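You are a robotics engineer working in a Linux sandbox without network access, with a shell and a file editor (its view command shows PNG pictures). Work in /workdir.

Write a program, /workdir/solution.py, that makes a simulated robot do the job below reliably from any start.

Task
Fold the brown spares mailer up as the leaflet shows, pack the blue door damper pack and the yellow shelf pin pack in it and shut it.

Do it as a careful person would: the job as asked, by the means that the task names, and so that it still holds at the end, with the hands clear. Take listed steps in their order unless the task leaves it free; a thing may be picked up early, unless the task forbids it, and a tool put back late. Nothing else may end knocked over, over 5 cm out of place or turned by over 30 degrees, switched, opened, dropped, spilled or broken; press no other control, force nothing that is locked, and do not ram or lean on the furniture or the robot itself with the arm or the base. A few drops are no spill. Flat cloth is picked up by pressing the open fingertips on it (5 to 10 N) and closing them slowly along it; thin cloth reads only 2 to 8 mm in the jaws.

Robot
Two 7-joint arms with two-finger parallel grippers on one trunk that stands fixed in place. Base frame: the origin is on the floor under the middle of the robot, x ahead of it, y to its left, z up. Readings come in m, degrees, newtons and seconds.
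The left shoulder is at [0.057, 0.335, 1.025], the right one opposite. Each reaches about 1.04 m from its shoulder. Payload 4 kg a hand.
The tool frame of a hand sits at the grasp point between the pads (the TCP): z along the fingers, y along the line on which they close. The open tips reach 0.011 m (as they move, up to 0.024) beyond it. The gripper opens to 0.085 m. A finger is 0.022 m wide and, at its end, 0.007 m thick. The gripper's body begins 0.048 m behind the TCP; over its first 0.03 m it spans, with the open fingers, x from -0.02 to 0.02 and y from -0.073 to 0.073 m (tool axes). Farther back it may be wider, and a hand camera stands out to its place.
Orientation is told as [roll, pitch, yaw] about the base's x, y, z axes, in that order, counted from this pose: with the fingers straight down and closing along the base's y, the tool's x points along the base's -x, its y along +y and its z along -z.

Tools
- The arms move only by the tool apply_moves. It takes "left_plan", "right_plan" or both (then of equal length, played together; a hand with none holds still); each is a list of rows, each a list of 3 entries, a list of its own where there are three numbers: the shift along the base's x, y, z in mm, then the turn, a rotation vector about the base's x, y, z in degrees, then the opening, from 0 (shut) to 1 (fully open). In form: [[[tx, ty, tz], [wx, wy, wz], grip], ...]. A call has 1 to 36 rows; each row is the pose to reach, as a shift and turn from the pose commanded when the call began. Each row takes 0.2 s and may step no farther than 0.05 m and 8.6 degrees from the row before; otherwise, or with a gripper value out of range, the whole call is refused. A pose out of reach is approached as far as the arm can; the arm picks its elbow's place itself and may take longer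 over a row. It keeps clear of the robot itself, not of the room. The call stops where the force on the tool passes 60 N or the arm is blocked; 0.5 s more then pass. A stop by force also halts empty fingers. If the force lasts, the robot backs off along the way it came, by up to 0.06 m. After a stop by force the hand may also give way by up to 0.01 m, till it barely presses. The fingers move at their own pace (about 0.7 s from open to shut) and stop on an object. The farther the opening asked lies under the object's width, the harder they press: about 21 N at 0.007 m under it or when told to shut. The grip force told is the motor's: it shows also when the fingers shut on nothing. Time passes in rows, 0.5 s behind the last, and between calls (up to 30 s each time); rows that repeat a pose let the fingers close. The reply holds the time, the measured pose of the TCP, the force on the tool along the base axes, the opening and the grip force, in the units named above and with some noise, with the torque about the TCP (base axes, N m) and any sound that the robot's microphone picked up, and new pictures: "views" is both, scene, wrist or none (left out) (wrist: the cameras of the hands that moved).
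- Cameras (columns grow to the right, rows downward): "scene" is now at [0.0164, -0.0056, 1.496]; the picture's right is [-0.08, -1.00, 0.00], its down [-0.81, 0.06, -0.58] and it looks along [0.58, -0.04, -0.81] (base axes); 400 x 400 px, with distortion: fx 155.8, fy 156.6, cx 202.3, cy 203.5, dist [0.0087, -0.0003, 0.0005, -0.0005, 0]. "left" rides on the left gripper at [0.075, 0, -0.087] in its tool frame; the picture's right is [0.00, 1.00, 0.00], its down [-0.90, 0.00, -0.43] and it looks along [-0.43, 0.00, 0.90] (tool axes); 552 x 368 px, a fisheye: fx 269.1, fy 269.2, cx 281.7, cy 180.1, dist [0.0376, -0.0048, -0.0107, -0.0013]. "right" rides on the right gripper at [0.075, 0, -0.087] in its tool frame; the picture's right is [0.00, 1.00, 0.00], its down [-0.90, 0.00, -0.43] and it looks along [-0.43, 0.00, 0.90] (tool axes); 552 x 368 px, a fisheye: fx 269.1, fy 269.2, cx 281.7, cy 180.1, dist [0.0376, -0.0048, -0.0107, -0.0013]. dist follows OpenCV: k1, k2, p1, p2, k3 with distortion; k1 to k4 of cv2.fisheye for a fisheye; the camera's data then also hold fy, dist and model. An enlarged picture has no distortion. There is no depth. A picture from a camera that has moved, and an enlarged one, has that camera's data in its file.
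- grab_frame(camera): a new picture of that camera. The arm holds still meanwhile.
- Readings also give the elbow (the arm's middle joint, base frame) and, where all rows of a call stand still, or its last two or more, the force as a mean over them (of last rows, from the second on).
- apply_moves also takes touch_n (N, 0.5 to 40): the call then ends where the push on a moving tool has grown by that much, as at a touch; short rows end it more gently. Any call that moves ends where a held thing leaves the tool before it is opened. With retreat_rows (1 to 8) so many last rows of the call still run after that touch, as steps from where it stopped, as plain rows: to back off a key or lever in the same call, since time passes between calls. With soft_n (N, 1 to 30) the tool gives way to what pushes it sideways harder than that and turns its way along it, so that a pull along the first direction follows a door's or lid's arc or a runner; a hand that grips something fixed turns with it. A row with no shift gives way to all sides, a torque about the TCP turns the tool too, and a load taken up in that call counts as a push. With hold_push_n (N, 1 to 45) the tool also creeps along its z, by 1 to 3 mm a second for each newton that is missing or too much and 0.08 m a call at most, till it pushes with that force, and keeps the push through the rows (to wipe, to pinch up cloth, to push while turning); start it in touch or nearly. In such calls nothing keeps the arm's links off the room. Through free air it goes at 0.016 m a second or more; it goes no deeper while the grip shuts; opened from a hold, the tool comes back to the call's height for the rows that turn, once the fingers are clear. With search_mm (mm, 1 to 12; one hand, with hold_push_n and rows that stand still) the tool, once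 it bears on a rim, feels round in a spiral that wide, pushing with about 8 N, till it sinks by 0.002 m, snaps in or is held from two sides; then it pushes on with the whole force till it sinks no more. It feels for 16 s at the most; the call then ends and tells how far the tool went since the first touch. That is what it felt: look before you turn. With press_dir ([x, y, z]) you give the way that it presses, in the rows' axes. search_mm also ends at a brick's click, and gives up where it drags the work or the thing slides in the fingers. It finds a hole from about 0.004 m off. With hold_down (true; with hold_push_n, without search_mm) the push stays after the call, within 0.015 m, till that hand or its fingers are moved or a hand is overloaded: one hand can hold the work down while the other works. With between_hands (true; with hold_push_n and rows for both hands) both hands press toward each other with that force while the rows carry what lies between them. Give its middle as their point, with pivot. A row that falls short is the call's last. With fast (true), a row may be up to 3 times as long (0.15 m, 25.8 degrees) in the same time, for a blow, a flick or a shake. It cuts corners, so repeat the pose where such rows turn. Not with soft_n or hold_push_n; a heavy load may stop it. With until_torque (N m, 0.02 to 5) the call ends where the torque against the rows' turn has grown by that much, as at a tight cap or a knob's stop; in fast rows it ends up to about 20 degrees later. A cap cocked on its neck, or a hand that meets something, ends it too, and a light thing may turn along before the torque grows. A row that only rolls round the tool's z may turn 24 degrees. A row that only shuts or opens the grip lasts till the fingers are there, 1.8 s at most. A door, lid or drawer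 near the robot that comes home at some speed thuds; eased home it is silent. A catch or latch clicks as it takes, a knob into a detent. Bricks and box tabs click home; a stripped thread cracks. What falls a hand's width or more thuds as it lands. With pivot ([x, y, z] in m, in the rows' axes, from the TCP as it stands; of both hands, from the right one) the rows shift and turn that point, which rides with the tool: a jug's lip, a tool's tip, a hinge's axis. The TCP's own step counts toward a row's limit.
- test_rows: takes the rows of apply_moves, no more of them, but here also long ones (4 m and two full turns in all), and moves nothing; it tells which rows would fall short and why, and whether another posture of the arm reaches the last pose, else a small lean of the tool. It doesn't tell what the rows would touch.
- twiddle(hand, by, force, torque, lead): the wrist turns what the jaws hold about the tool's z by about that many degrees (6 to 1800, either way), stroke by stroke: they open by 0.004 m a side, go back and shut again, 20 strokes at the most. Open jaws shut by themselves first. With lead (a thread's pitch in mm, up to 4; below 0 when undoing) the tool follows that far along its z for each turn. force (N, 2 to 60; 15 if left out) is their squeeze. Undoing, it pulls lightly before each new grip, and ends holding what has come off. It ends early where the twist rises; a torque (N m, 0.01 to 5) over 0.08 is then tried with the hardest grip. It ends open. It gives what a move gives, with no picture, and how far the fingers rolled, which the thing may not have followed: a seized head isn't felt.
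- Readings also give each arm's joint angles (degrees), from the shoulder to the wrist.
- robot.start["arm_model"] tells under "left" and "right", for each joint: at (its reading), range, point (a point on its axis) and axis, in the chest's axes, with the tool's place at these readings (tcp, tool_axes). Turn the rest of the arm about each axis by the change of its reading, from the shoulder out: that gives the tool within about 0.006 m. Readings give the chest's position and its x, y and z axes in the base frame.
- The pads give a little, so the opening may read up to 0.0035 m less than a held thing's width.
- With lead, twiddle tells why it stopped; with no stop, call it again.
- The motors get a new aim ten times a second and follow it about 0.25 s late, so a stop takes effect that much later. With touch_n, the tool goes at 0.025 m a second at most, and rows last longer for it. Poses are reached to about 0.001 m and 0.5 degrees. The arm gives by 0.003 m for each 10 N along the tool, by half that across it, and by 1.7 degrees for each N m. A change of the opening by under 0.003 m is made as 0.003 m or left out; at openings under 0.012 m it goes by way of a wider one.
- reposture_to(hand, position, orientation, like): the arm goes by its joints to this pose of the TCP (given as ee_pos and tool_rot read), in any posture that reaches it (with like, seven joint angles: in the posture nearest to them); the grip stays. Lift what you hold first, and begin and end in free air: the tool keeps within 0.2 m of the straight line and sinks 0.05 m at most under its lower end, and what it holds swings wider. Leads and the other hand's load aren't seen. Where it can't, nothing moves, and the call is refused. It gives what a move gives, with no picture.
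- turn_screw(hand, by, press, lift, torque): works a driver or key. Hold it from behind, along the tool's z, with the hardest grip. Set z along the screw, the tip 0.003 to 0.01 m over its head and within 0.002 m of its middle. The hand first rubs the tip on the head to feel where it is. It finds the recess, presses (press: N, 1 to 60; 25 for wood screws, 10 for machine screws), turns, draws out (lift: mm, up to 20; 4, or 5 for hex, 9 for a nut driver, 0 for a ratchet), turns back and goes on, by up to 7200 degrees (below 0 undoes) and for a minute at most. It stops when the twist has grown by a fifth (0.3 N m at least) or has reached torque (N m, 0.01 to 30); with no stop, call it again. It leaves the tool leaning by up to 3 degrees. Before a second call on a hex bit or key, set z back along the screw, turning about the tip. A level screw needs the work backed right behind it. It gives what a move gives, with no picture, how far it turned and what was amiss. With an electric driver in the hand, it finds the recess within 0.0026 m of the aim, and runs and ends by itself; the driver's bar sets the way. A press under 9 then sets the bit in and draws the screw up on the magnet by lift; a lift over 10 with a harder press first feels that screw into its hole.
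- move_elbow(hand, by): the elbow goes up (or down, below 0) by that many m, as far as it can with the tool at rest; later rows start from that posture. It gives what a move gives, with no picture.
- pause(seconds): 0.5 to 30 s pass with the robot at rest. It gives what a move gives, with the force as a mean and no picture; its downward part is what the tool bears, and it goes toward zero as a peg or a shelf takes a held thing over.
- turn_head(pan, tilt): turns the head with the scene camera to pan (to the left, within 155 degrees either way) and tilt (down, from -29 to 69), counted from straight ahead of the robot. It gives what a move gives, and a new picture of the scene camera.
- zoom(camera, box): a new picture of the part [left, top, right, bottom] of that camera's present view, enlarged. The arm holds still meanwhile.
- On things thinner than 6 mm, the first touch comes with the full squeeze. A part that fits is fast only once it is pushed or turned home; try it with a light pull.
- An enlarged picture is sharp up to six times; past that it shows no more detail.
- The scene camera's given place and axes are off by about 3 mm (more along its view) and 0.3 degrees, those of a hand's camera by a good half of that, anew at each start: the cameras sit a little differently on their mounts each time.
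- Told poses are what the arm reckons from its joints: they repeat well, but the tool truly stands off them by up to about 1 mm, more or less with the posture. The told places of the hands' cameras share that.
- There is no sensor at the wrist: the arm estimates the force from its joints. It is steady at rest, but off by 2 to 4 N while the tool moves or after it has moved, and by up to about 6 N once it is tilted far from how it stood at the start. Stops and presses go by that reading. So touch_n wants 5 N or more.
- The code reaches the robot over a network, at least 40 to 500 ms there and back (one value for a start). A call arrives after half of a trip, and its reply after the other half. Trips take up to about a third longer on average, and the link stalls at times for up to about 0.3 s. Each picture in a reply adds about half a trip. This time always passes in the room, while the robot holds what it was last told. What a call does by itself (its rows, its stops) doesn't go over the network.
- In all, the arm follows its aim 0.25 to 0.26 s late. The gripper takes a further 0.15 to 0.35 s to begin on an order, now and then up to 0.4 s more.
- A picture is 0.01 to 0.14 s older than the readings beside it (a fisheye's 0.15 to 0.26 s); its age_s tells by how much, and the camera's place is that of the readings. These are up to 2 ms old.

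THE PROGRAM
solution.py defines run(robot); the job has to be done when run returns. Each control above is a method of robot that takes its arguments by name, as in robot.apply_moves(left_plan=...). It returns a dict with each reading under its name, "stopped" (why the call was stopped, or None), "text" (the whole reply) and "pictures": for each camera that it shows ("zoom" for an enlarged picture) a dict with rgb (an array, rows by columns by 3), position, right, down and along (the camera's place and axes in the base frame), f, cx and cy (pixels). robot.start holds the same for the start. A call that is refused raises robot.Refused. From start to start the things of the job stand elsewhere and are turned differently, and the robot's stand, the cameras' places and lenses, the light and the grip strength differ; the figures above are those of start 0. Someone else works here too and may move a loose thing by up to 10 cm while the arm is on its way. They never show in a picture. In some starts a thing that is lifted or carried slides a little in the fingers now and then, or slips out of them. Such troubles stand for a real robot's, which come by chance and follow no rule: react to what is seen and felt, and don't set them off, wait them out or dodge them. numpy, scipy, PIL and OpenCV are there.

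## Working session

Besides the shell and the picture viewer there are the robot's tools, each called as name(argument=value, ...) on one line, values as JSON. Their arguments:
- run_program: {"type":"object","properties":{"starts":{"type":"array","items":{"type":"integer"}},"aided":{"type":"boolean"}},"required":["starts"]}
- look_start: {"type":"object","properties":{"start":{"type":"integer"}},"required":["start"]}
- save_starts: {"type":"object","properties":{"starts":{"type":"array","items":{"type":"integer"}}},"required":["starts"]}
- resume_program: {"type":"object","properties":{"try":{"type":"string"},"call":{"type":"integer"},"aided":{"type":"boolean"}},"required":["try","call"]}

Start 0 reads:
clock: 0.0
left_ee_pos: [0.3331, 0.5465, 1.0725]
left_tool_rot: [0.0, 0.0, -0.1]
left_contact_force: [0.0, 0.0, 0.0]
left_ft_torque: [0.0, 0.0, 0.0]
left_gripper_width: 0.0852
left_finger_force: 0.0
left_joint angles: [-29.5, 5.3, 10.2, 96.1, -0.9, 78.7, -140.2]
left_elbow: [0.092, 0.3539, 1.4439]
right_ee_pos: [0.5245, -0.3444, 1.015]
right_tool_rot: [0.0, -0.1, -0.1]
right_contact_force: [0.0, 0.0, 0.0]
right_ft_torque: [0.0, 0.0, 0.0]
right_gripper_width: 0.0852
right_finger_force: 0.0
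right_joint angles: [-39.6, 39.2, -69.9, 82.1, 36.7, 83.7, 150.2]
right_elbow: [0.2551, -0.5041, 1.355]
chest position: [-0.0, 0.0001, 1.0247]
chest axes: [[1.0, -0.0002, 0.0], [0.0002, 1.0, 0.0], [0.0, 0.0, 1.0]]
head pan, tilt: [-4.4, 54.6]
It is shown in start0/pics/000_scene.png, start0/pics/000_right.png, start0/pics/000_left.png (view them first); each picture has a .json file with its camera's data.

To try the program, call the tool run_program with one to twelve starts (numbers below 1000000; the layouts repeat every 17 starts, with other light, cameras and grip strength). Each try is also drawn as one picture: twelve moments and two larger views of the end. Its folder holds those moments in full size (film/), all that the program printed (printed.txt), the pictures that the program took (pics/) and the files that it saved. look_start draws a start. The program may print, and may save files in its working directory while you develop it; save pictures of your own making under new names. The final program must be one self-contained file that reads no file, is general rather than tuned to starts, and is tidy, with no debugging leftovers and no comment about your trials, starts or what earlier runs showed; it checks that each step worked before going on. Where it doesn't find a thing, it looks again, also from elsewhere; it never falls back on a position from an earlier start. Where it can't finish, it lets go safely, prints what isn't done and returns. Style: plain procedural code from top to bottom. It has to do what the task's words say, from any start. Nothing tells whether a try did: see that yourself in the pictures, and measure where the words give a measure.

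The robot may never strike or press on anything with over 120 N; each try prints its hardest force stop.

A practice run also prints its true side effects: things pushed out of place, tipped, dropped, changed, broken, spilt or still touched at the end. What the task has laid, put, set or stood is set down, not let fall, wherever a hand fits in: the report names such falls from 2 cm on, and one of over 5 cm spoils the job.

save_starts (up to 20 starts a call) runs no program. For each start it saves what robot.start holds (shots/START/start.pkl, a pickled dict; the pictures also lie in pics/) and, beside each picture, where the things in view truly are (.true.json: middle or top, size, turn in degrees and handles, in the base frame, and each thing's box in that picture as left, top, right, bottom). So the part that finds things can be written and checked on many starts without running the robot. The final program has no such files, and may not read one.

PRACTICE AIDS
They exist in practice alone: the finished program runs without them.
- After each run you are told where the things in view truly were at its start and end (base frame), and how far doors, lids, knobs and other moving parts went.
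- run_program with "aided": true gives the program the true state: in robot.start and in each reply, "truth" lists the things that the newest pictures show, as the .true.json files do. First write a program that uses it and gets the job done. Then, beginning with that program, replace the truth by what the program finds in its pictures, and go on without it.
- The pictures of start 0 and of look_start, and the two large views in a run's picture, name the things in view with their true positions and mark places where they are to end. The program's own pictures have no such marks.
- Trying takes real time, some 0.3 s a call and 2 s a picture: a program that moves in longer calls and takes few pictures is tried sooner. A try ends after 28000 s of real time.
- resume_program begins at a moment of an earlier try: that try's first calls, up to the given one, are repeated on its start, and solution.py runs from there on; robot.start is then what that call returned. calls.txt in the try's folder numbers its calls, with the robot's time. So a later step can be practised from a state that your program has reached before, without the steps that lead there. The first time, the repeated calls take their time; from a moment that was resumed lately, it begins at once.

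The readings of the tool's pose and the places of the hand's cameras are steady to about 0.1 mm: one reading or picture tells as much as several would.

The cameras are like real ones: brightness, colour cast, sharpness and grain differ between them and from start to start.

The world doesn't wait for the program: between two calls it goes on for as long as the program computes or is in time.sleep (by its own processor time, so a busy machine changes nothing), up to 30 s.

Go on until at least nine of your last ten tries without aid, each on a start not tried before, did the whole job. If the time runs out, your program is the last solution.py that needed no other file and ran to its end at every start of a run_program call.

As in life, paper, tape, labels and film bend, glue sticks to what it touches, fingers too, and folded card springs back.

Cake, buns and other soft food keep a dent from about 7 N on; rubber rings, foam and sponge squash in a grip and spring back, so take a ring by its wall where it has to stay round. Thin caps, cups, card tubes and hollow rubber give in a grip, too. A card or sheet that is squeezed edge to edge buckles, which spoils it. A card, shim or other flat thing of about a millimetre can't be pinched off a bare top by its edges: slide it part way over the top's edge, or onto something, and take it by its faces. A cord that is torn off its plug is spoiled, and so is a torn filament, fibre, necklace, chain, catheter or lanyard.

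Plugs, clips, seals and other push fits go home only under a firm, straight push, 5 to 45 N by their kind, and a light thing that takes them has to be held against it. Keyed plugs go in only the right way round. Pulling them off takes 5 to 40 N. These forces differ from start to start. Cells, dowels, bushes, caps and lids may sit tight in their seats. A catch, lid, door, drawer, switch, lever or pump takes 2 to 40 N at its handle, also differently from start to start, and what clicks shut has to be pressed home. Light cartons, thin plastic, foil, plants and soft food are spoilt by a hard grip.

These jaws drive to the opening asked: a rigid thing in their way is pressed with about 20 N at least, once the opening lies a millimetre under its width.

```bash
cd /workdir; ls -laR . | head -50; cat start0/pics/*.json; nproc; free -g; python3 -V
```

```text
.:
total 16
drwxr-xr-x  4 agent agent 4096 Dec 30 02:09 .
drwxr-xr-x 22 root  root  4096 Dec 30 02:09 ..
drwxr-xr-x  2 agent agent 4096 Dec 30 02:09 pics
drwxr-xr-x  3 agent agent 4096 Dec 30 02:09 start0

./pics:
total 8
drwxr-xr-x 2 agent agent 4096 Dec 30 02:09 .
drwxr-xr-x 4 agent agent 4096 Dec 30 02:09 ..

./start0:
total 12
drwxr-xr-x 3 agent agent 4096 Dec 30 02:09 .
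drwxr-xr-x 4 agent agent 4096 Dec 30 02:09 ..
drwxr-xr-x 2 agent agent 4096 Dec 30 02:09 pics

./start0/pics:
total 896
drwxr-xr-x 2 agent agent   4096 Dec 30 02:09 .
drwxr-xr-x 3 agent agent   4096 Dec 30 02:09 ..
-rw-r--r-- 1 agent agent    271 Jan  1  1970 000_left.json
-rw-r--r-- 1 agent agent 306439 Jan  1  1970 000_left.png
-rw-r--r-- 1 agent agent    273 Jan  1  1970 000_right.json
-rw-r--r-- 1 agent agent 320151 Jan  1  1970 000_right.png
-rw-r--r-- 1 agent agent    276 Jan  1  1970 000_scene.json
-rw-r--r-- 1 agent agent 265724 Jan  1  1970 000_scene.png
{"position": [0.258, 0.5467, 1.16], "right": [0.0004, 1.0, -0.0012], "down": [0.9029, 0.0002, 0.4299], "along": [0.4299, -0.0012, -0.9029], "f": 269.1, "cx": 281.7, "cy": 180.1, "fy": 269.2, "dist": [0.0376, -0.0048, -0.0107, -0.0013], "model": "fisheye", "age_s": 0.222}{"position": [0.4491, -0.3443, 1.1014], "right": [0.001, 1.0, -0.0011], "down": [0.9022, -0.0003, 0.4314], "along": [0.4314, -0.0013, -0.9022], "f": 269.1, "cx": 281.7, "cy": 180.1, "fy": 269.2, "dist": [0.0376, -0.0048, -0.0107, -0.0013], "model": "fisheye", "age_s": 0.2}{"position": [0.0164, -0.0056, 1.496], "right": [-0.0775, -0.997, 0.0], "down": [-0.8123, 0.0632, -0.5798], "along": [0.5781, -0.045, -0.8147], "f": 155.8, "cx": 202.3, "cy": 203.5, "fy": 156.6, "dist": [0.0087, -0.0003, 0.0005, -0.0005, 0], "model": "radial", "age_s": 0.053}2
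               total        used        free      shared  buff/cache   available
Mem:               3           0           3           0           0           3
Swap:              0           0           0
Python 3.13.15
```

View /workdir/start0/pics/000_scene.png

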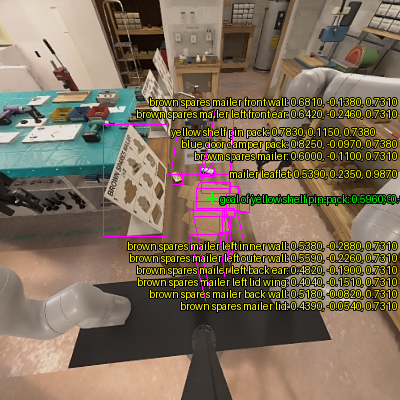

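View /workdir/start0/pics/000_right.png

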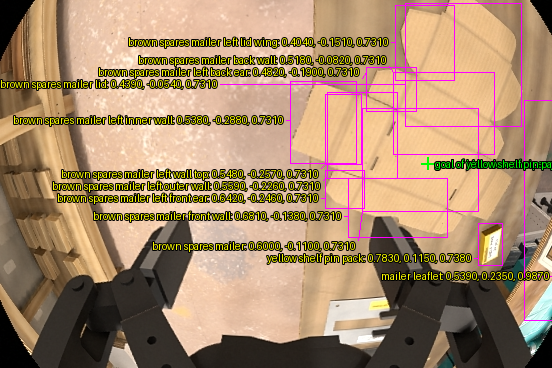

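View /workdir/start0/pics/000_left.png

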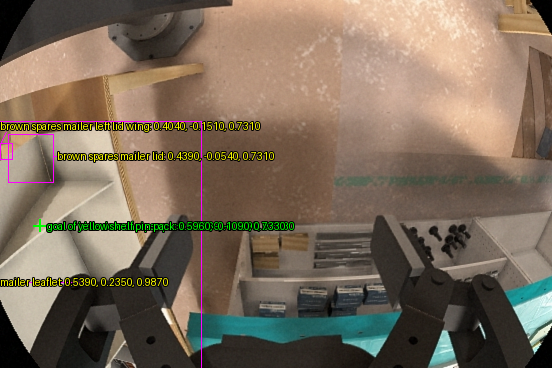

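save_starts(starts=[0,1,2,3,4,5,6,7,8,9,10,11,12,13,14,15,16])

```text
shots/0: start.pkl, pics/000_scene.true.json, pics/000_right.true.json, pics/000_left.true.json
shots/1: start.pkl, pics/000_scene.true.json, pics/000_right.true.json, pics/000_left.true.json
shots/2: start.pkl, pics/000_scene.true.json, pics/000_right.true.json, pics/000_left.true.json
shots/3: start.pkl, pics/000_scene.true.json, pics/000_right.true.json, pics/000_left.true.json
shots/4: start.pkl, pics/000_scene.true.json, pics/000_right.true.json, pics/000_left.true.json
shots/5: start.pkl, pics/000_scene.true.json, pics/000_right.true.json, pics/000_left.true.json
shots/6: start.pkl, pics/000_scene.true.json, pics/000_right.true.json, pics/000_left.true.json
shots/7: start.pkl, pics/000_scene.true.json, pics/000_right.true.json, pics/000_left.true.json
shots/8: start.pkl, pics/000_scene.true.json, pics/000_right.true.json, pics/000_left.true.json
shots/9: start.pkl, pics/000_scene.true.json, pics/000_right.true.json, pics/000_left.true.json
shots/10: start.pkl, pics/000_scene.true.json, pics/000_right.true.json, pics/000_left.true.json
shots/11: start.pkl, pics/000_scene.true.json, pics/000_right.true.json, pics/000_left.true.json
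shots/12: start.pkl, pics/000_scene.true.json, pics/000_right.true.json, pics/000_left.true.json
shots/13: start.pkl, pics/000_scene.true.json, pics/000_right.true.json, pics/000_left.true.json
shots/14: start.pkl, pics/000_scene.true.json, pics/000_right.true.json, pics/000_left.true.json
shots/15: start.pkl, pics/000_scene.true.json, pics/000_right.true.json, pics/000_left.true.json
shots/16: start.pkl, pics/000_scene.true.json, pics/000_right.true.json, pics/000_left.true.json
```

```bash
cd /workdir; ls -R shots/0; cat shots/0/pics/000_scene.true.json; echo; cat shots/0/pics/000_right.true.json; python3 -c "
import pickle,pprint
s=pickle.load(open('shots/0/start.pkl','rb'))
for k,v in s.items():
    if k=='pictures':
        for c,p in v.items(): print(c,{a:(b if a!='rgb' else b.shape) for a,b in p.items()})
    else: print(k, v)
"; pip list 2>/dev/null
```

```text
shots/0:
pics
start.pkl

shots/0/pics:
000_left.json
000_left.png
000_left.true.json
000_right.json
000_right.png
000_right.true.json
000_scene.json
000_scene.png
000_scene.true.json
{"time_s": 0.0, "things": [{"name": "brown spares mailer", "centre": [0.6, -0.11, 0.731], "size": [0.186, 0.113, 0.003], "yaw": 71.0, "tilt": 0, "foot_top_z": [0.73, 0.733], "box": [196, 188, 229, 208]}, {"name": "blue door damper pack", "centre": [0.825, -0.097, 0.738], "size": [0.09, 0.046, 0.017], "yaw": 65.0, "tilt": 0, "foot_top_z": [0.73, 0.747], "box": [200, 167, 214, 176]}, {"name": "brown spares mailer inside", "top": [0.596, -0.109, 0.733], "size": [0.142, 0.086], "yaw": 71.0}, {"name": "yellow shelf pin pack", "centre": [0.783, 0.115, 0.738], "size": [0.09, 0.046, 0.017], "yaw": -158.0, "tilt": 0, "foot_top_z": [0.73, 0.747], "box": [171, 171, 182, 184]}, {"name": "brown spares mailer left inner wall", "centre": [0.538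, -0.288, 0.731], "handles": [[0.531, -0.308, 0.731]], "moves": "turns", "axis": [-0.94, 0.33, 0.0], "pivot": [0.547, -0.26, 0.731], "now": -0.0, "shut_open": [90.0, 0.0], "box": [237, 195, 249, 212]}, {"name": "brown spares mailer left wall top", "centre": [0.548, -0.257, 0.731], "moves": "turns", "axis": [-0.94, 0.33, 0.0], "pivot": [0.55, -0.254, 0.731], "now": -0.0, "shut_open": [90.0, 0.0]}, {"name": "brown spares mailer left outer wall", "centre": [0.559, -0.226, 0.731], "moves": "turns", "axis": [-0.94, 0.33, 0.0], "pivot": [0.569, -0.198, 0.731], "now": -0.0, "shut_open": [90.0, 0.0], "box": [226, 193, 239, 210]}, {"name": "brown spares mailer left front ear", "centre": [0.642, -0.246, 0.731], "handles": [[0.632, -0.263, 0.731]], "moves": "turns", "axis": [-0.94, 0.33, 0.0], "pivot": [0.652, -0.223, 0.731], "now": -0.0, "shut_open": [90.0, 0.0], "box": [229, 186, 238, 195]}, {"name": "brown spares mailer left back ear", "centre": [0.482, -0.19, 0.731], "handles": [[0.479, -0.21, 0.731]], "moves": "turns", "axis": [-0.94, 0.33, 0.0], "pivot": [0.488, -0.166, 0.731], "now": 0.0, "shut_open": [90.0, 0.0], "box": [224, 208, 234, 216]}, {"name": "brown spares mailer left lid wing", "centre": [0.404, -0.151, 0.731], "handles": [[0.386, -0.167, 0.731]], "moves": "turns", "axis": [-0.94, 0.33, 0.0], "pivot": [0.413, -0.132, 0.731], "now": 0.0, "shut_open": [90.0, 0.0], "box": [219, 216, 230, 232]}, {"name": "brown spares mailer front wall", "centre": [0.681, -0.138, 0.731], "moves": "turns", "axis": [-0.33, -0.94, 0.0], "pivot": [0.653, -0.129, 0.731], "now": 0.0, "shut_open": [90.0, 0.0], "box": [201, 182, 230, 193]}, {"name": "brown spares mailer back wall", "centre": [0.518, -0.082, 0.731], "moves": "turns", "axis": [0.33, 0.94, 0.0], "pivot": [0.547, -0.091, 0.731],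 "now": -0.0, "shut_open": [90.0, 0.0], "box": [193, 201, 226, 216]}, {"name": "mailer leaflet", "centre": [0.539, 0.235, 0.987], "size": [0.42, 0.155, 0.283], "yaw": 0.0, "tilt": 0, "foot_top_z": [0.845, 1.128], "box": [103, 124, 167, 236]}, {"name": "brown spares mailer lid", "centre": [0.439, -0.054, 0.731], "moves": "turns", "axis": [0.33, 0.94, 0.0], "pivot": [0.491, -0.072, 0.731], "now": -0.0, "shut_open": [90.0, 0.0], "box": [189, 210, 222, 234]}]}
{"time_s": 0.0, "things": [{"name": "brown spares mailer", "centre": [0.6, -0.11, 0.731], "size": [0.186, 0.113, 0.003], "yaw": 71.0, "tilt": 0, "foot_top_z": [0.73, 0.733], "box": [362, 108, 478, 211]}, {"name": "blue door damper pack", "centre": [0.825, -0.097, 0.738], "size": [0.09, 0.046, 0.017], "yaw": 65.0, "tilt": 0, "foot_top_z": [0.73, 0.747]}, {"name": "brown spares mailer inside", "top": [0.596, -0.109, 0.733], "size": [0.142, 0.086], "yaw": 71.0}, {"name": "yellow shelf pin pack", "centre": [0.783, 0.115, 0.738], "size": [0.09, 0.046, 0.017], "yaw": -158.0, "tilt": 0, "foot_top_z": [0.73, 0.747], "box": [478, 223, 502, 265]}, {"name": "brown spares mailer left inner wall", "centre": [0.538, -0.288, 0.731], "handles": [[0.531, -0.308, 0.731]], "moves": "turns", "axis": [-0.94, 0.33, 0.0], "pivot": [0.547, -0.26, 0.731], "now": -0.0, "shut_open": [90.0, 0.0], "box": [290, 81, 356, 163]}, {"name": "brown spares mailer left wall top", "centre": [0.548, -0.257, 0.731], "moves": "turns", "axis": [-0.94, 0.33, 0.0], "pivot": [0.55, -0.254, 0.731], "now": -0.0, "shut_open": [90.0, 0.0], "box": [325, 94, 361, 164]}, {"name": "brown spares mailer left outer wall", "centre": [0.559, -0.226, 0.731], "moves": "turns", "axis": [-0.94, 0.33, 0.0], "pivot": [0.569, -0.198, 0.731], "now": -0.0, "shut_open": [90.0, 0.0], "box":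 [327, 92, 397, 178]}, {"name": "brown spares mailer left front ear", "centre": [0.642, -0.246, 0.731], "handles": [[0.632, -0.263, 0.731]], "moves": "turns", "axis": [-0.94, 0.33, 0.0], "pivot": [0.652, -0.223, 0.731], "now": -0.0, "shut_open": [90.0, 0.0], "box": [325, 170, 364, 208]}, {"name": "brown spares mailer left back ear", "centre": [0.482, -0.19, 0.731], "handles": [[0.479, -0.21, 0.731]], "moves": "turns", "axis": [-0.94, 0.33, 0.0], "pivot": [0.488, -0.166, 0.731], "now": 0.0, "shut_open": [90.0, 0.0], "box": [366, 67, 416, 111]}, {"name": "brown spares mailer left lid wing", "centre": [0.404, -0.151, 0.731], "handles": [[0.386, -0.167, 0.731]], "moves": "turns", "axis": [-0.94, 0.33, 0.0], "pivot": [0.413, -0.132, 0.731], "now": 0.0, "shut_open": [90.0, 0.0], "box": [395, 5, 454, 80]}, {"name": "brown spares mailer front wall", "centre": [0.681, -0.138, 0.731], "moves": "turns", "axis": [-0.33, -0.94, 0.0], "pivot": [0.653, -0.129, 0.731], "now": 0.0, "shut_open": [90.0, 0.0], "box": [348, 178, 447, 237]}, {"name": "brown spares mailer back wall", "centre": [0.518, -0.082, 0.731], "moves": "turns", "axis": [0.33, 0.94, 0.0], "pivot": [0.547, -0.091, 0.731], "now": -0.0, "shut_open": [90.0, 0.0], "box": [393, 72, 494, 154]}, {"name": "mailer leaflet", "centre": [0.539, 0.235, 0.987], "size": [0.42, 0.155, 0.283], "yaw": 0.0, "tilt": 0, "foot_top_z": [0.845, 1.128], "box": [524, 100, 587, 320]}, {"name": "brown spares mailer lid", "centre": [0.439, -0.054, 0.731], "moves": "turns", "axis": [0.33, 0.94, 0.0], "pivot": [0.491, -0.072, 0.731], "now": -0.0, "shut_open": [90.0, 0.0], "box": [405, 3, 521, 126]}]}stopped None
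text clock: 0.0
left_ee_pos: [0.3331, 0.5465, 1.0725]
left_tool_rot: [0.0, 0.0, -0.1]
left_contact_force: [0.0, 0.0, 0.0]
left_ft_torque: [0.0, 0.0, 0.0]
left_gripper_width: 0.0852
left_finger_force: 0.0
left_joint angles: [-29.5, 5.3, 10.2, 96.1, -0.9, 78.7, -140.2]
left_elbow: [0.092, 0.3539, 1.4439]
right_ee_pos: [0.5245, -0.3444, 1.015]
right_tool_rot: [0.0, -0.1, -0.1]
right_contact_force: [0.0, 0.0, 0.0]
right_ft_torque: [0.0, 0.0, 0.0]
right_gripper_width: 0.0852
right_finger_force: 0.0
right_joint angles: [-39.6, 39.2, -69.9, 82.1, 36.7, 83.7, 150.2]
right_elbow: [0.2551, -0.5041, 1.355]
chest position: [-0.0, 0.0001, 1.0247]
chest axes: [[1.0, -0.0002, 0.0], [0.0002, 1.0, 0.0], [0.0, 0.0, 1.0]]
head pan, tilt: [-4.4, 54.6]
clock 0.0
left_ee_pos [0.3331, 0.5465, 1.0725]
left_tool_rot [0.0, 0.0, -0.1]
left_contact_force [0.0, 0.0, 0.0]
left_ft_torque [0.0, 0.0, 0.0]
left_gripper_width 0.0852
left_finger_force 0.0
left_joint angles [-29.5, 5.3, 10.2, 96.1, -0.9, 78.7, -140.2]
left_elbow [0.092, 0.3539, 1.4439]
right_ee_pos [0.5245, -0.3444, 1.015]
right_tool_rot [0.0, -0.1, -0.1]
right_contact_force [0.0, 0.0, 0.0]
right_ft_torque [0.0, 0.0, 0.0]
right_gripper_width 0.0852
right_finger_force 0.0
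right_joint angles [-39.6, 39.2, -69.9, 82.1, 36.7, 83.7, 150.2]
right_elbow [0.2551, -0.5041, 1.355]
chest position [-0.0, 0.0001, 1.0247]
chest axes [[1.0, -0.0002, 0.0], [0.0002, 1.0, 0.0], [0.0, 0.0, 1.0]]
head pan, tilt [-4.4, 54.6]
scene {'position': array([ 0.0164, -0.0056,  1.496 ]), 'right': array([-0.0775, -0.997 ,  0.    ]), 'down': array([-0.8123,  0.0632, -0.5798]), 'along': array([ 0.5781, -0.045 , -0.8147]), 'f': 155.8, 'cx': 202.3, 'cy': 203.5, 'fy': 156.6, 'dist': array([ 0.0087, -0.0003,  0.0005, -0.0005,  0.    ]), 'model': 'radial', 'age_s': 0.053, 'rgb': (400, 400, 3)}
right {'position': array([ 0.4491, -0.3443,  1.1014]), 'right': array([ 0.001 ,  1.    , -0.0011]), 'down': array([ 9.022e-01, -3.000e-04,  4.314e-01]), 'along': array([ 0.4314, -0.0013, -0.9022]), 'f': 269.1, 'cx': 281.7, 'cy': 180.1, 'fy': 269.2, 'dist': array([ 0.0376, -0.0048, -0.0107, -0.0013]), 'model': 'fisheye', 'age_s': 0.2, 'rgb': (368, 552, 3)}
left {'position': array([0.258 , 0.5467, 1.16  ]), 'right': array([ 4.0e-04,  1.0e+00, -1.2e-03]), 'down': array([9.029e-01, 2.000e-04, 4.299e-01]), 'along': array([ 0.4299, -0.0012, -0.9029]), 'f': 269.1, 'cx': 281.7, 'cy': 180.1, 'fy': 269.2, 'dist': array([ 0.0376, -0.0048, -0.0107, -0.0013]), 'model': 'fisheye', 'age_s': 0.222, 'rgb': (368, 552, 3)}
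arm_model {'left': {'at': [-29.49, 5.28, 10.17, 96.11, -0.92, 78.72, -140.16], 'range': [[-175.0, 175.0], [-126.0, 126.0], [-175.0, 175.0], [2.0, 145.0], [-175.0, 175.0], [-117.0, 117.0], [-175.0, 175.0]], 'point': [[0.06, 0.33, -0.1284], [0.0574, 0.3347, 0.0], [0.0711, 0.3498, 0.2095], [0.092, 0.3544, 0.4189], [0.2531, 0.4803, 0.3779], [0.333, 0.5467, 0.3572], [0.333, 0.5465, 0.1897]], 'axis': [[0.0, 0.0, -1.0], [-0.4923, 0.8704, 0.0], [0.0801, 0.0453, 0.9958], [-0.6375, 0.7702, 0.0162], [0.7534, 0.6277, -0.196], [-0.6401, 0.7683, 0.0004], [-0.0006, 0.0, -1.0]], 'slides': [False, False, False, False, False, False, False], 'tcp': [0.3329, 0.5465, 0.0477], 'tool_axes': [[-1.0, 0.0008, 0.0006], [0.0008, 1.0, 0.0], [-0.0006, 0.0, -1.0]]}, 'right': {'at': [-39.64, 39.18, -69.9, 82.1, 36.67, 83.7, 150.22], 'range': [[-175.0, 175.0], [-126.0, 126.0], [-175.0, 175.0], [2.0, 145.0], [-175.0, 175.0], [-117.0, 117.0], [-175.0, 175.0]], 'point': [[0.06, -0.33, -0.1284], [0.0566, -0.3341, 0.0], [0.1549, -0.4238, 0.1631], [0.2551, -0.504, 0.3299], [0.4328, -0.3967, 0.3111], [0.5242, -0.3443, 0.2996], [0.5243, -0.3441, 0.1321]], 'axis': [[0.0, 0.0, 1.0], [0.6379, 0.7701, 0.0], [-0.4866, 0.4031, -0.7751], [-0.3414, 0.729, 0.5934], [-0.8634, -0.4927, 0.1085], [-0.4957, 0.8685, -0.0003], [-0.0012, -0.0003, 1.0]], 'slides': [False, False, False, False, False, False, False], 'tcp': [0.5245, -0.3441, -0.0099], 'tool_axes': [[-1.0, 0.0012, -0.0012], [0.0012, 1.0, 0.0003], [0.0012, 0.0003, -1.0]]}}
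```

```bash
cd /workdir; python3 -c "
import json,pickle
for s in range(17):
    T={}
    for c in ['scene','right','left']:
        for t in json.load(open(f'shots/{s}/pics/000_{c}.true.json'))['things']:
            T[t['name']]=t
    st=pickle.load(open(f'shots/{s}/start.pkl','rb'))
    print('==',s, st['left_ee_pos'],st['right_ee_pos'],st['head pan, tilt'], st['chest position'])
    for n,t in T.items():
        if 'pivot' in t: continue
        print('  ',n,{k:v for k,v in t.items() if k not in('name','box')})
    print('   ',[n.replace('brown spares mailer ','') for n,t in T.items() if 'pivot' in t])
"
python3 -c "
from PIL import Image
W=Image.new('RGB',(400*5,400*4))
for s in range(17):
    W.paste(Image.open(f'/workdir/shots/{s}/pics/000_scene.png'),((s%5)*400,(s//5)*400))
W.save('/workdir/pics/all_scene.png')
"; python3 -c "import mujoco" ; python3 -c "import cv2,scipy,numpy; print(cv2.__version__,scipy.__version__,numpy.__version__)"; python3 -c "import matplotlib"; which gcc g++
```

```text
== 0 [0.3331, 0.5465, 1.0725] [0.5245, -0.3444, 1.015] [-4.4, 54.6] [-0.0, 0.0001, 1.0247]
   brown spares mailer {'centre': [0.6, -0.11, 0.731], 'size': [0.186, 0.113, 0.003], 'yaw': 71.0, 'tilt': 0, 'foot_top_z': [0.73, 0.733]}
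   blue door damper pack {'centre': [0.825, -0.097, 0.738], 'size': [0.09, 0.046, 0.017], 'yaw': 65.0, 'tilt': 0, 'foot_top_z': [0.73, 0.747]}
   brown spares mailer inside {'top': [0.596, -0.109, 0.733], 'size': [0.142, 0.086], 'yaw': 71.0}
   yellow shelf pin pack {'centre': [0.783, 0.115, 0.738], 'size': [0.09, 0.046, 0.017], 'yaw': -158.0, 'tilt': 0, 'foot_top_z': [0.73, 0.747]}
   mailer leaflet {'centre': [0.539, 0.235, 0.987], 'size': [0.42, 0.155, 0.283], 'yaw': 0.0, 'tilt': 0, 'foot_top_z': [0.845, 1.128]}
    ['left inner wall', 'left wall top', 'left outer wall', 'left front ear', 'left back ear', 'left lid wing', 'front wall', 'back wall', 'lid']
== 1 [0.4771, 0.2608, 1.0726] [0.4867, -0.242, 1.0235] [1.1, 43.8] [0.0, -0.0001, 1.0249]
   brown spares mailer {'centre': [0.53, 0.034, 0.731], 'size': [0.186, 0.113, 0.003], 'yaw': -71.0, 'tilt': 0, 'foot_top_z': [0.73, 0.733]}
   blue door damper pack {'centre': [0.833, -0.117, 0.738], 'size': [0.09, 0.046, 0.017], 'yaw': 18.0, 'tilt': 0, 'foot_top_z': [0.73, 0.747]}
   brown spares mailer inside {'top': [0.534, 0.035, 0.733], 'size': [0.142, 0.086], 'yaw': -71.0}
   yellow shelf pin pack {'centre': [0.846, 0.063, 0.738], 'size': [0.09, 0.046, 0.017], 'yaw': 117.0, 'tilt': 0, 'foot_top_z': [0.73, 0.747]}
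   mailer leaflet {'centre': [0.55, 0.334, 0.987], 'size': [0.42, 0.155, 0.283], 'yaw': 0.0, 'tilt': 0, 'foot_top_z': [0.845, 1.128]}
    ['right front ear', 'right inner wall', 'right wall top', 'right outer wall', 'left inner wall', 'left wall top', 'left outer wall', 'left back ear', 'left front ear', 'front wall', 'right back ear']
== 2 [0.5172, 0.1662, 1.0362] [0.5139, -0.1765, 1.0277] [6.4, 51.4] [0.0001, 0.0, 1.0249]
   brown spares mailer {'centre': [0.623, 0.029, 0.731], 'size': [0.186, 0.113, 0.003], 'yaw': 96.0, 'tilt': 0, 'foot_top_z': [0.73, 0.733]}
   blue door damper pack {'centre': [0.779, -0.162, 0.738], 'size': [0.09, 0.046, 0.017], 'yaw': 175.0, 'tilt': 0, 'foot_top_z': [0.73, 0.747]}
   brown spares mailer inside {'top': [0.619, 0.028, 0.733], 'size': [0.142, 0.086], 'yaw': 96.0}
   yellow shelf pin pack {'centre': [0.853, 0.042, 0.738], 'size': [0.09, 0.046, 0.017], 'yaw': -100.0, 'tilt': 0, 'foot_top_z': [0.73, 0.747]}
   mailer leaflet {'centre': [0.612, 0.286, 0.987], 'size': [0.42, 0.155, 0.283], 'yaw': -1.0, 'tilt': 0, 'foot_top_z': [0.845, 1.128]}
    ['right back ear', 'left back ear', 'left lid wing', 'right wall top', 'right lid wing', 'right outer wall', 'right inner wall', 'left inner wall', 'left wall top', 'left outer wall', 'back wall']
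== 3 [0.4431, 0.12, 1.0644] [0.5432, -0.261, 0.9794] [-7.3, 53.4] [0.0002, -0.0001, 1.0248]
   brown spares mailer {'centre': [0.582, -0.048, 0.731], 'size': [0.186, 0.113, 0.003], 'yaw': -16.0, 'tilt': 0, 'foot_top_z': [0.73, 0.733]}
   blue door damper pack {'centre': [0.83, 0.078, 0.738], 'size': [0.09, 0.046, 0.017], 'yaw': -4.0, 'tilt': 0, 'foot_top_z': [0.73, 0.747]}
   brown spares mailer inside {'top': [0.583, -0.044, 0.733], 'size': [0.142, 0.086], 'yaw': -16.0}
   yellow shelf pin pack {'centre': [0.82, -0.178, 0.738], 'size': [0.09, 0.046, 0.017], 'yaw': 151.0, 'tilt': 0, 'foot_top_z': [0.73, 0.747]}
   mailer leaflet {'centre': [0.55, 0.234, 0.987], 'size': [0.42, 0.155, 0.283], 'yaw': 0.0, 'tilt': 0, 'foot_top_z': [0.845, 1.128]}
    ['front wall', 'right front ear', 'left front ear', 'left back ear', 'right outer wall', 'left lid wing', 'right wall top', 'left inner wall', 'left wall top', 'left outer wall', 'right inner wall']
== 4 [0.4347, 0.1511, 1.0702] [0.5184, -0.2965, 1.0009] [5.8, 53.9] [-0.0001, 0.0, 1.025]
   brown spares mailer {'centre': [0.504, -0.046, 0.731], 'size': [0.186, 0.113, 0.003], 'yaw': 13.0, 'tilt': 0, 'foot_top_z': [0.73, 0.733]}
   blue door damper pack {'centre': [0.808, -0.115, 0.738], 'size': [0.09, 0.046, 0.017], 'yaw': 9.0, 'tilt': 0, 'foot_top_z': [0.73, 0.747]}
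   brown spares mailer inside {'top': [0.503, -0.042, 0.733], 'size': [0.142, 0.086], 'yaw': 13.0}
   yellow shelf pin pack {'centre': [0.727, 0.12, 0.738], 'size': [0.09, 0.046, 0.017], 'yaw': 38.0, 'tilt': 0, 'foot_top_z': [0.73, 0.747]}
   mailer leaflet {'centre': [0.55, 0.334, 0.987], 'size': [0.42, 0.155, 0.283], 'yaw': 0.0, 'tilt': 0, 'foot_top_z': [0.845, 1.128]}
    ['front wall', 'left front ear', 'lid', 'tuck flap', 'left lid wing', 'right front ear', 'back wall', 'right lid wing', 'left back ear', 'left outer wall', 'left wall top']
== 5 [0.504, 0.203, 1.0162] [0.488, -0.2383, 0.9883] [-20.3, 53.2] [-0.0001, -0.0, 1.0247]
   brown spares mailer {'centre': [0.511, -0.056, 0.731], 'size': [0.186, 0.113, 0.003], 'yaw': 135.0, 'tilt': 0, 'foot_top_z': [0.73, 0.733]}
   blue door damper pack {'centre': [0.797, -0.145, 0.738], 'size': [0.09, 0.046, 0.017], 'yaw': -73.0, 'tilt': 0, 'foot_top_z': [0.73, 0.747]}
   brown spares mailer inside {'top': [0.508, -0.059, 0.733], 'size': [0.142, 0.086], 'yaw': 135.0}
   yellow shelf pin pack {'centre': [0.786, -0.005, 0.738], 'size': [0.09, 0.046, 0.017], 'yaw': 80.0, 'tilt': 0, 'foot_top_z': [0.73, 0.747]}
   mailer leaflet {'centre': [0.55, 0.284, 0.987], 'size': [0.42, 0.155, 0.283], 'yaw': 0.0, 'tilt': 0, 'foot_top_z': [0.845, 1.128]}
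    ['left lid wing', 'left back ear', 'lid', 'back wall', 'left outer wall', 'left wall top', 'tuck flap', 'left inner wall', 'right front ear', 'right inner wall', 'right lid wing']
== 6 [0.4024, 0.2217, 0.9742] [0.5251, -0.2699, 0.9802] [-0.5, 44.9] [0.0001, 0.0, 1.0248]
   brown spares mailer {'centre': [0.524, -0.053, 0.731], 'size': [0.186, 0.113, 0.003], 'yaw': -95.0, 'tilt': 0, 'foot_top_z': [0.73, 0.733]}
   blue door damper pack {'centre': [0.915, 0.051, 0.738], 'size': [0.09, 0.046, 0.017], 'yaw': 126.0, 'tilt': 0, 'foot_top_z': [0.73, 0.747]}
   brown spares mailer inside {'top': [0.527, -0.053, 0.733], 'size': [0.142, 0.086], 'yaw': -95.0}
   yellow shelf pin pack {'centre': [0.811, 0.151, 0.738], 'size': [0.09, 0.046, 0.017], 'yaw': -5.0, 'tilt': 0, 'foot_top_z': [0.73, 0.747]}
   mailer leaflet {'centre': [0.65, 0.284, 0.987], 'size': [0.42, 0.155, 0.283], 'yaw': 0.0, 'tilt': 0, 'foot_top_z': [0.845, 1.128]}
    ['right inner wall', 'right wall top', 'right outer wall', 'right back ear', 'right front ear', 'left front ear', 'left inner wall', 'left wall top', 'right lid wing', 'left outer wall', 'back wall']
== 7 [0.4981, 0.3442, 1.0666] [0.5209, -0.1542, 0.9698] [18.7, 55.4] [0.0002, -0.0001, 1.0249]
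   brown spares mailer {'centre': [0.524, 0.092, 0.731], 'size': [0.186, 0.113, 0.003], 'yaw': 55.0, 'tilt': 0, 'foot_top_z': [0.73, 0.733]}
   blue door damper pack {'centre': [0.856, 0.126, 0.738], 'size': [0.09, 0.046, 0.017], 'yaw': -97.0, 'tilt': 0, 'foot_top_z': [0.73, 0.747]}
   brown spares mailer inside {'top': [0.521, 0.094, 0.733], 'size': [0.142, 0.086], 'yaw': 55.0}
   yellow shelf pin pack {'centre': [0.768, -0.016, 0.738], 'size': [0.09, 0.046, 0.017], 'yaw': 146.0, 'tilt': 0, 'foot_top_z': [0.73, 0.747]}
   mailer leaflet {'centre': [0.55, 0.433, 0.987], 'size': [0.42, 0.155, 0.283], 'yaw': 0.0, 'tilt': 0, 'foot_top_z': [0.845, 1.128]}
    ['left front ear', 'left inner wall', 'left wall top', 'left outer wall', 'front wall', 'left back ear', 'right lid wing', 'right back ear', 'right inner wall', 'right wall top', 'right outer wall']
== 8 [0.4644, 0.2824, 1.0719] [0.4249, -0.1767, 1.0651] [-11.6, 55.3] [-0.0001, -0.0, 1.0248]
   brown spares mailer {'centre': [0.599, 0.074, 0.731], 'size': [0.186, 0.113, 0.003], 'yaw': 17.0, 'tilt': 0, 'foot_top_z': [0.73, 0.733]}
   blue door damper pack {'centre': [0.819, -0.108, 0.738], 'size': [0.09, 0.046, 0.017], 'yaw': -114.0, 'tilt': 0, 'foot_top_z': [0.73, 0.747]}
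   brown spares mailer inside {'top': [0.598, 0.078, 0.733], 'size': [0.142, 0.086], 'yaw': 17.0}
   yellow shelf pin pack {'centre': [0.895, 0.111, 0.738], 'size': [0.09, 0.046, 0.017], 'yaw': 84.0, 'tilt': 0, 'foot_top_z': [0.73, 0.747]}
   mailer leaflet {'centre': [0.6, 0.333, 0.987], 'size': [0.42, 0.155, 0.283], 'yaw': 0.0, 'tilt': 0, 'foot_top_z': [0.845, 1.128]}
    ['tuck flap', 'left lid wing', 'lid', 'left front ear', 'left back ear', 'back wall', 'left inner wall', 'right lid wing', 'left wall top', 'left outer wall', 'right back ear']
== 9 [0.4284, 0.1678, 1.0579] [0.5064, -0.1978, 1.0466] [9.9, 46.3] [0.0, 0.0, 1.0249]
   brown spares mailer {'centre': [0.606, 0.016, 0.731], 'size': [0.186, 0.113, 0.003], 'yaw': 73.0, 'tilt': 0, 'foot_top_z': [0.73, 0.733]}
   blue door damper pack {'centre': [0.826, -0.081, 0.738], 'size': [0.09, 0.046, 0.017], 'yaw': 34.0, 'tilt': 0, 'foot_top_z': [0.73, 0.747]}
   brown spares mailer inside {'top': [0.603, 0.017, 0.733], 'size': [0.142, 0.086], 'yaw': 73.0}
   yellow shelf pin pack {'centre': [0.908, 0.029, 0.738], 'size': [0.09, 0.046, 0.017], 'yaw': -155.0, 'tilt': 0, 'foot_top_z': [0.73, 0.747]}
   mailer leaflet {'centre': [0.65, 0.384, 0.987], 'size': [0.42, 0.155, 0.283], 'yaw': 0.0, 'tilt': 0, 'foot_top_z': [0.845, 1.128]}
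    ['left inner wall', 'left wall top', 'right lid wing', 'left outer wall', 'left back ear', 'tuck flap', 'lid', 'right back ear', 'left front ear', 'back wall', 'left lid wing']
== 10 [0.5084, 0.1908, 1.006] [0.4252, -0.1768, 1.064] [-12.3, 50.8] [0.0001, -0.0001, 1.0248]
   brown spares mailer {'centre': [0.556, -0.113, 0.731], 'size': [0.186, 0.113, 0.003], 'yaw': -2.0, 'tilt': 0, 'foot_top_z': [0.73, 0.733]}
   blue door damper pack {'centre': [0.831, -0.011, 0.738], 'size': [0.09, 0.046, 0.017], 'yaw': -137.0, 'tilt': 0, 'foot_top_z': [0.73, 0.747]}
   brown spares mailer inside {'top': [0.556, -0.109, 0.733], 'size': [0.142, 0.086], 'yaw': -2.0}
   yellow shelf pin pack {'centre': [0.851, 0.165, 0.738], 'size': [0.09, 0.046, 0.017], 'yaw': -56.0, 'tilt': 0, 'foot_top_z': [0.73, 0.747]}
   mailer leaflet {'centre': [0.55, 0.333, 0.987], 'size': [0.42, 0.155, 0.283], 'yaw': 0.0, 'tilt': 0, 'foot_top_z': [0.845, 1.128]}
    ['tuck flap', 'left lid wing', 'lid', 'left front ear', 'left outer wall', 'left wall top', 'right lid wing', 'left inner wall', 'back wall', 'left back ear', 'front wall']
== 11 [0.4908, 0.2344, 1.0027] [0.5402, -0.3019, 0.9754] [-7.4, 54.7] [-0.0, -0.0, 1.025]
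   brown spares mailer {'centre': [0.506, -0.071, 0.731], 'size': [0.186, 0.113, 0.003], 'yaw': -27.0, 'tilt': 0, 'foot_top_z': [0.73, 0.733]}
   blue door damper pack {'centre': [0.767, -0.045, 0.738], 'size': [0.09, 0.046, 0.017], 'yaw': 105.0, 'tilt': 0, 'foot_top_z': [0.73, 0.747]}
   brown spares mailer inside {'top': [0.507, -0.067, 0.733], 'size': [0.142, 0.086], 'yaw': -27.0}
   yellow shelf pin pack {'centre': [0.73, 0.211, 0.738], 'size': [0.09, 0.046, 0.017], 'yaw': 147.0, 'tilt': 0, 'foot_top_z': [0.73, 0.747]}
   mailer leaflet {'centre': [0.55, 0.334, 0.987], 'size': [0.42, 0.155, 0.283], 'yaw': 0.0, 'tilt': 0, 'foot_top_z': [0.845, 1.128]}
    ['right front ear', 'left lid wing', 'front wall', 'right outer wall', 'tuck flap', 'right wall top', 'right inner wall', 'lid', 'left back ear', 'back wall', 'left front ear']
== 12 [0.5099, 0.186, 1.0055] [0.4982, -0.217, 0.9687] [13.7, 48.5] [-0.0, -0.0001, 1.0247]
   brown spares mailer {'centre': [0.568, 0.017, 0.731], 'size': [0.186, 0.113, 0.003], 'yaw': -14.0, 'tilt': 0, 'foot_top_z': [0.73, 0.733]}
   blue door damper pack {'centre': [0.812, -0.092, 0.738], 'size': [0.09, 0.046, 0.017], 'yaw': 27.0, 'tilt': 0, 'foot_top_z': [0.73, 0.747]}
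   brown spares mailer inside {'top': [0.569, 0.021, 0.733], 'size': [0.142, 0.086], 'yaw': -14.0}
   yellow shelf pin pack {'centre': [0.82, 0.095, 0.738], 'size': [0.09, 0.046, 0.017], 'yaw': -14.0, 'tilt': 0, 'foot_top_z': [0.73, 0.747]}
   mailer leaflet {'centre': [0.539, 0.387, 0.987], 'size': [0.42, 0.155, 0.283], 'yaw': 0.0, 'tilt': 0, 'foot_top_z': [0.845, 1.128]}
    ['left lid wing', 'left back ear', 'front wall', 'lid', 'back wall', 'left front ear', 'tuck flap', 'right front ear', 'left outer wall', 'left wall top', 'left inner wall']
== 13 [0.5045, 0.2032, 1.0294] [0.4753, -0.2647, 1.0611] [-8.9, 51.9] [0.0001, -0.0, 1.0247]
   brown spares mailer {'centre': [0.578, 0.009, 0.731], 'size': [0.186, 0.113, 0.003], 'yaw': 10.0, 'tilt': 0, 'foot_top_z': [0.73, 0.733]}
   blue door damper pack {'centre': [0.873, -0.168, 0.738], 'size': [0.09, 0.046, 0.017], 'yaw': 60.0, 'tilt': 0, 'foot_top_z': [0.73, 0.747]}
   brown spares mailer inside {'top': [0.578, 0.012, 0.733], 'size': [0.142, 0.086], 'yaw': 10.0}
   yellow shelf pin pack {'centre': [0.896, 0.028, 0.738], 'size': [0.09, 0.046, 0.017], 'yaw': 142.0, 'tilt': 0, 'foot_top_z': [0.73, 0.747]}
   mailer leaflet {'centre': [0.6, 0.283, 0.987], 'size': [0.42, 0.155, 0.283], 'yaw': 0.0, 'tilt': 0, 'foot_top_z': [0.845, 1.128]}
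    ['lid', 'tuck flap', 'left lid wing', 'back wall', 'left back ear', 'right lid wing', 'right back ear', 'left front ear', 'left outer wall', 'left wall top', 'left inner wall']
== 14 [0.5052, 0.1987, 1.0114] [0.4977, -0.219, 1.0169] [7.4, 48.1] [0.0001, 0.0002, 1.0248]
   brown spares mailer {'centre': [0.563, -0.078, 0.731], 'size': [0.186, 0.113, 0.003], 'yaw': 41.0, 'tilt': 0, 'foot_top_z': [0.73, 0.733]}
   blue door damper pack {'centre': [0.837, -0.028, 0.738], 'size': [0.09, 0.046, 0.017], 'yaw': -88.0, 'tilt': 0, 'foot_top_z': [0.73, 0.747]}
   brown spares mailer inside {'top': [0.56, -0.075, 0.733], 'size': [0.142, 0.086], 'yaw': 41.0}
   yellow shelf pin pack {'centre': [0.885, 0.136, 0.738], 'size': [0.09, 0.046, 0.017], 'yaw': 2.0, 'tilt': 0, 'foot_top_z': [0.73, 0.747]}
   mailer leaflet {'centre': [0.6, 0.283, 0.987], 'size': [0.42, 0.155, 0.283], 'yaw': 0.0, 'tilt': 0, 'foot_top_z': [0.845, 1.128]}
    ['left front ear', 'right lid wing', 'left wall top', 'left outer wall', 'left inner wall', 'tuck flap', 'front wall', 'lid', 'left back ear', 'right back ear', 'back wall']
== 15 [0.4911, 0.2326, 1.0689] [0.5182, -0.1628, 1.0016] [15.2, 58.1] [0.0002, 0.0, 1.0246]
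   brown spares mailer {'centre': [0.563, 0.05, 0.731], 'size': [0.186, 0.113, 0.003], 'yaw': 30.0, 'tilt': 0, 'foot_top_z': [0.73, 0.733]}
   blue door damper pack {'centre': [0.798, -0.058, 0.738], 'size': [0.09, 0.046, 0.017], 'yaw': 166.0, 'tilt': 0, 'foot_top_z': [0.73, 0.747]}
   brown spares mailer inside {'top': [0.561, 0.053, 0.733], 'size': [0.142, 0.086], 'yaw': 30.0}
   yellow shelf pin pack {'centre': [0.842, 0.105, 0.738], 'size': [0.09, 0.046, 0.017], 'yaw': -152.0, 'tilt': 0, 'foot_top_z': [0.73, 0.747]}
   mailer leaflet {'centre': [0.623, 0.333, 0.987], 'size': [0.42, 0.155, 0.283], 'yaw': 1.0, 'tilt': 0, 'foot_top_z': [0.845, 1.128]}
    ['left front ear', 'left wall top', 'left outer wall', 'front wall', 'left inner wall', 'lid', 'tuck flap', 'right lid wing', 'back wall', 'left lid wing', 'right back ear']
== 16 [0.5175, 0.1651, 1.0083] [0.5002, -0.2129, 1.0462] [12.0, 54.4] [0.0002, -0.0001, 1.0249]
   brown spares mailer {'centre': [0.507, -0.06, 0.731], 'size': [0.186, 0.113, 0.003], 'yaw': 1.0, 'tilt': 0, 'foot_top_z': [0.73, 0.733]}
   blue door damper pack {'centre': [0.81, -0.031, 0.738], 'size': [0.09, 0.046, 0.017], 'yaw': -29.0, 'tilt': 0, 'foot_top_z': [0.73, 0.747]}
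   brown spares mailer inside {'top': [0.507, -0.056, 0.733], 'size': [0.142, 0.086], 'yaw': 1.0}
   yellow shelf pin pack {'centre': [0.802, 0.067, 0.738], 'size': [0.09, 0.046, 0.017], 'yaw': -17.0, 'tilt': 0, 'foot_top_z': [0.73, 0.747]}
   mailer leaflet {'centre': [0.55, 0.333, 0.987], 'size': [0.42, 0.155, 0.283], 'yaw': 0.0, 'tilt': 0, 'foot_top_z': [0.845, 1.128]}
    ['tuck flap', 'lid', 'right lid wing', 'left lid wing', 'back wall', 'front wall', 'right back ear', 'left back ear', 'left front ear', 'right front ear', 'left outer wall']
4.12.0 1.16.1 2.3.5Traceback (most recent call last):
  File "<string>", line 1, in <module>
    import matplotlib
ModuleNotFoundError: No module named 'matplotlib'
which: no gcc in (/usr/local/sbin:/usr/local/bin:/usr/sbin:/usr/bin:/sbin:/bin)
which: no g++ in (/usr/local/sbin:/usr/local/bin:/usr/sbin:/usr/bin:/sbin:/bin)
```

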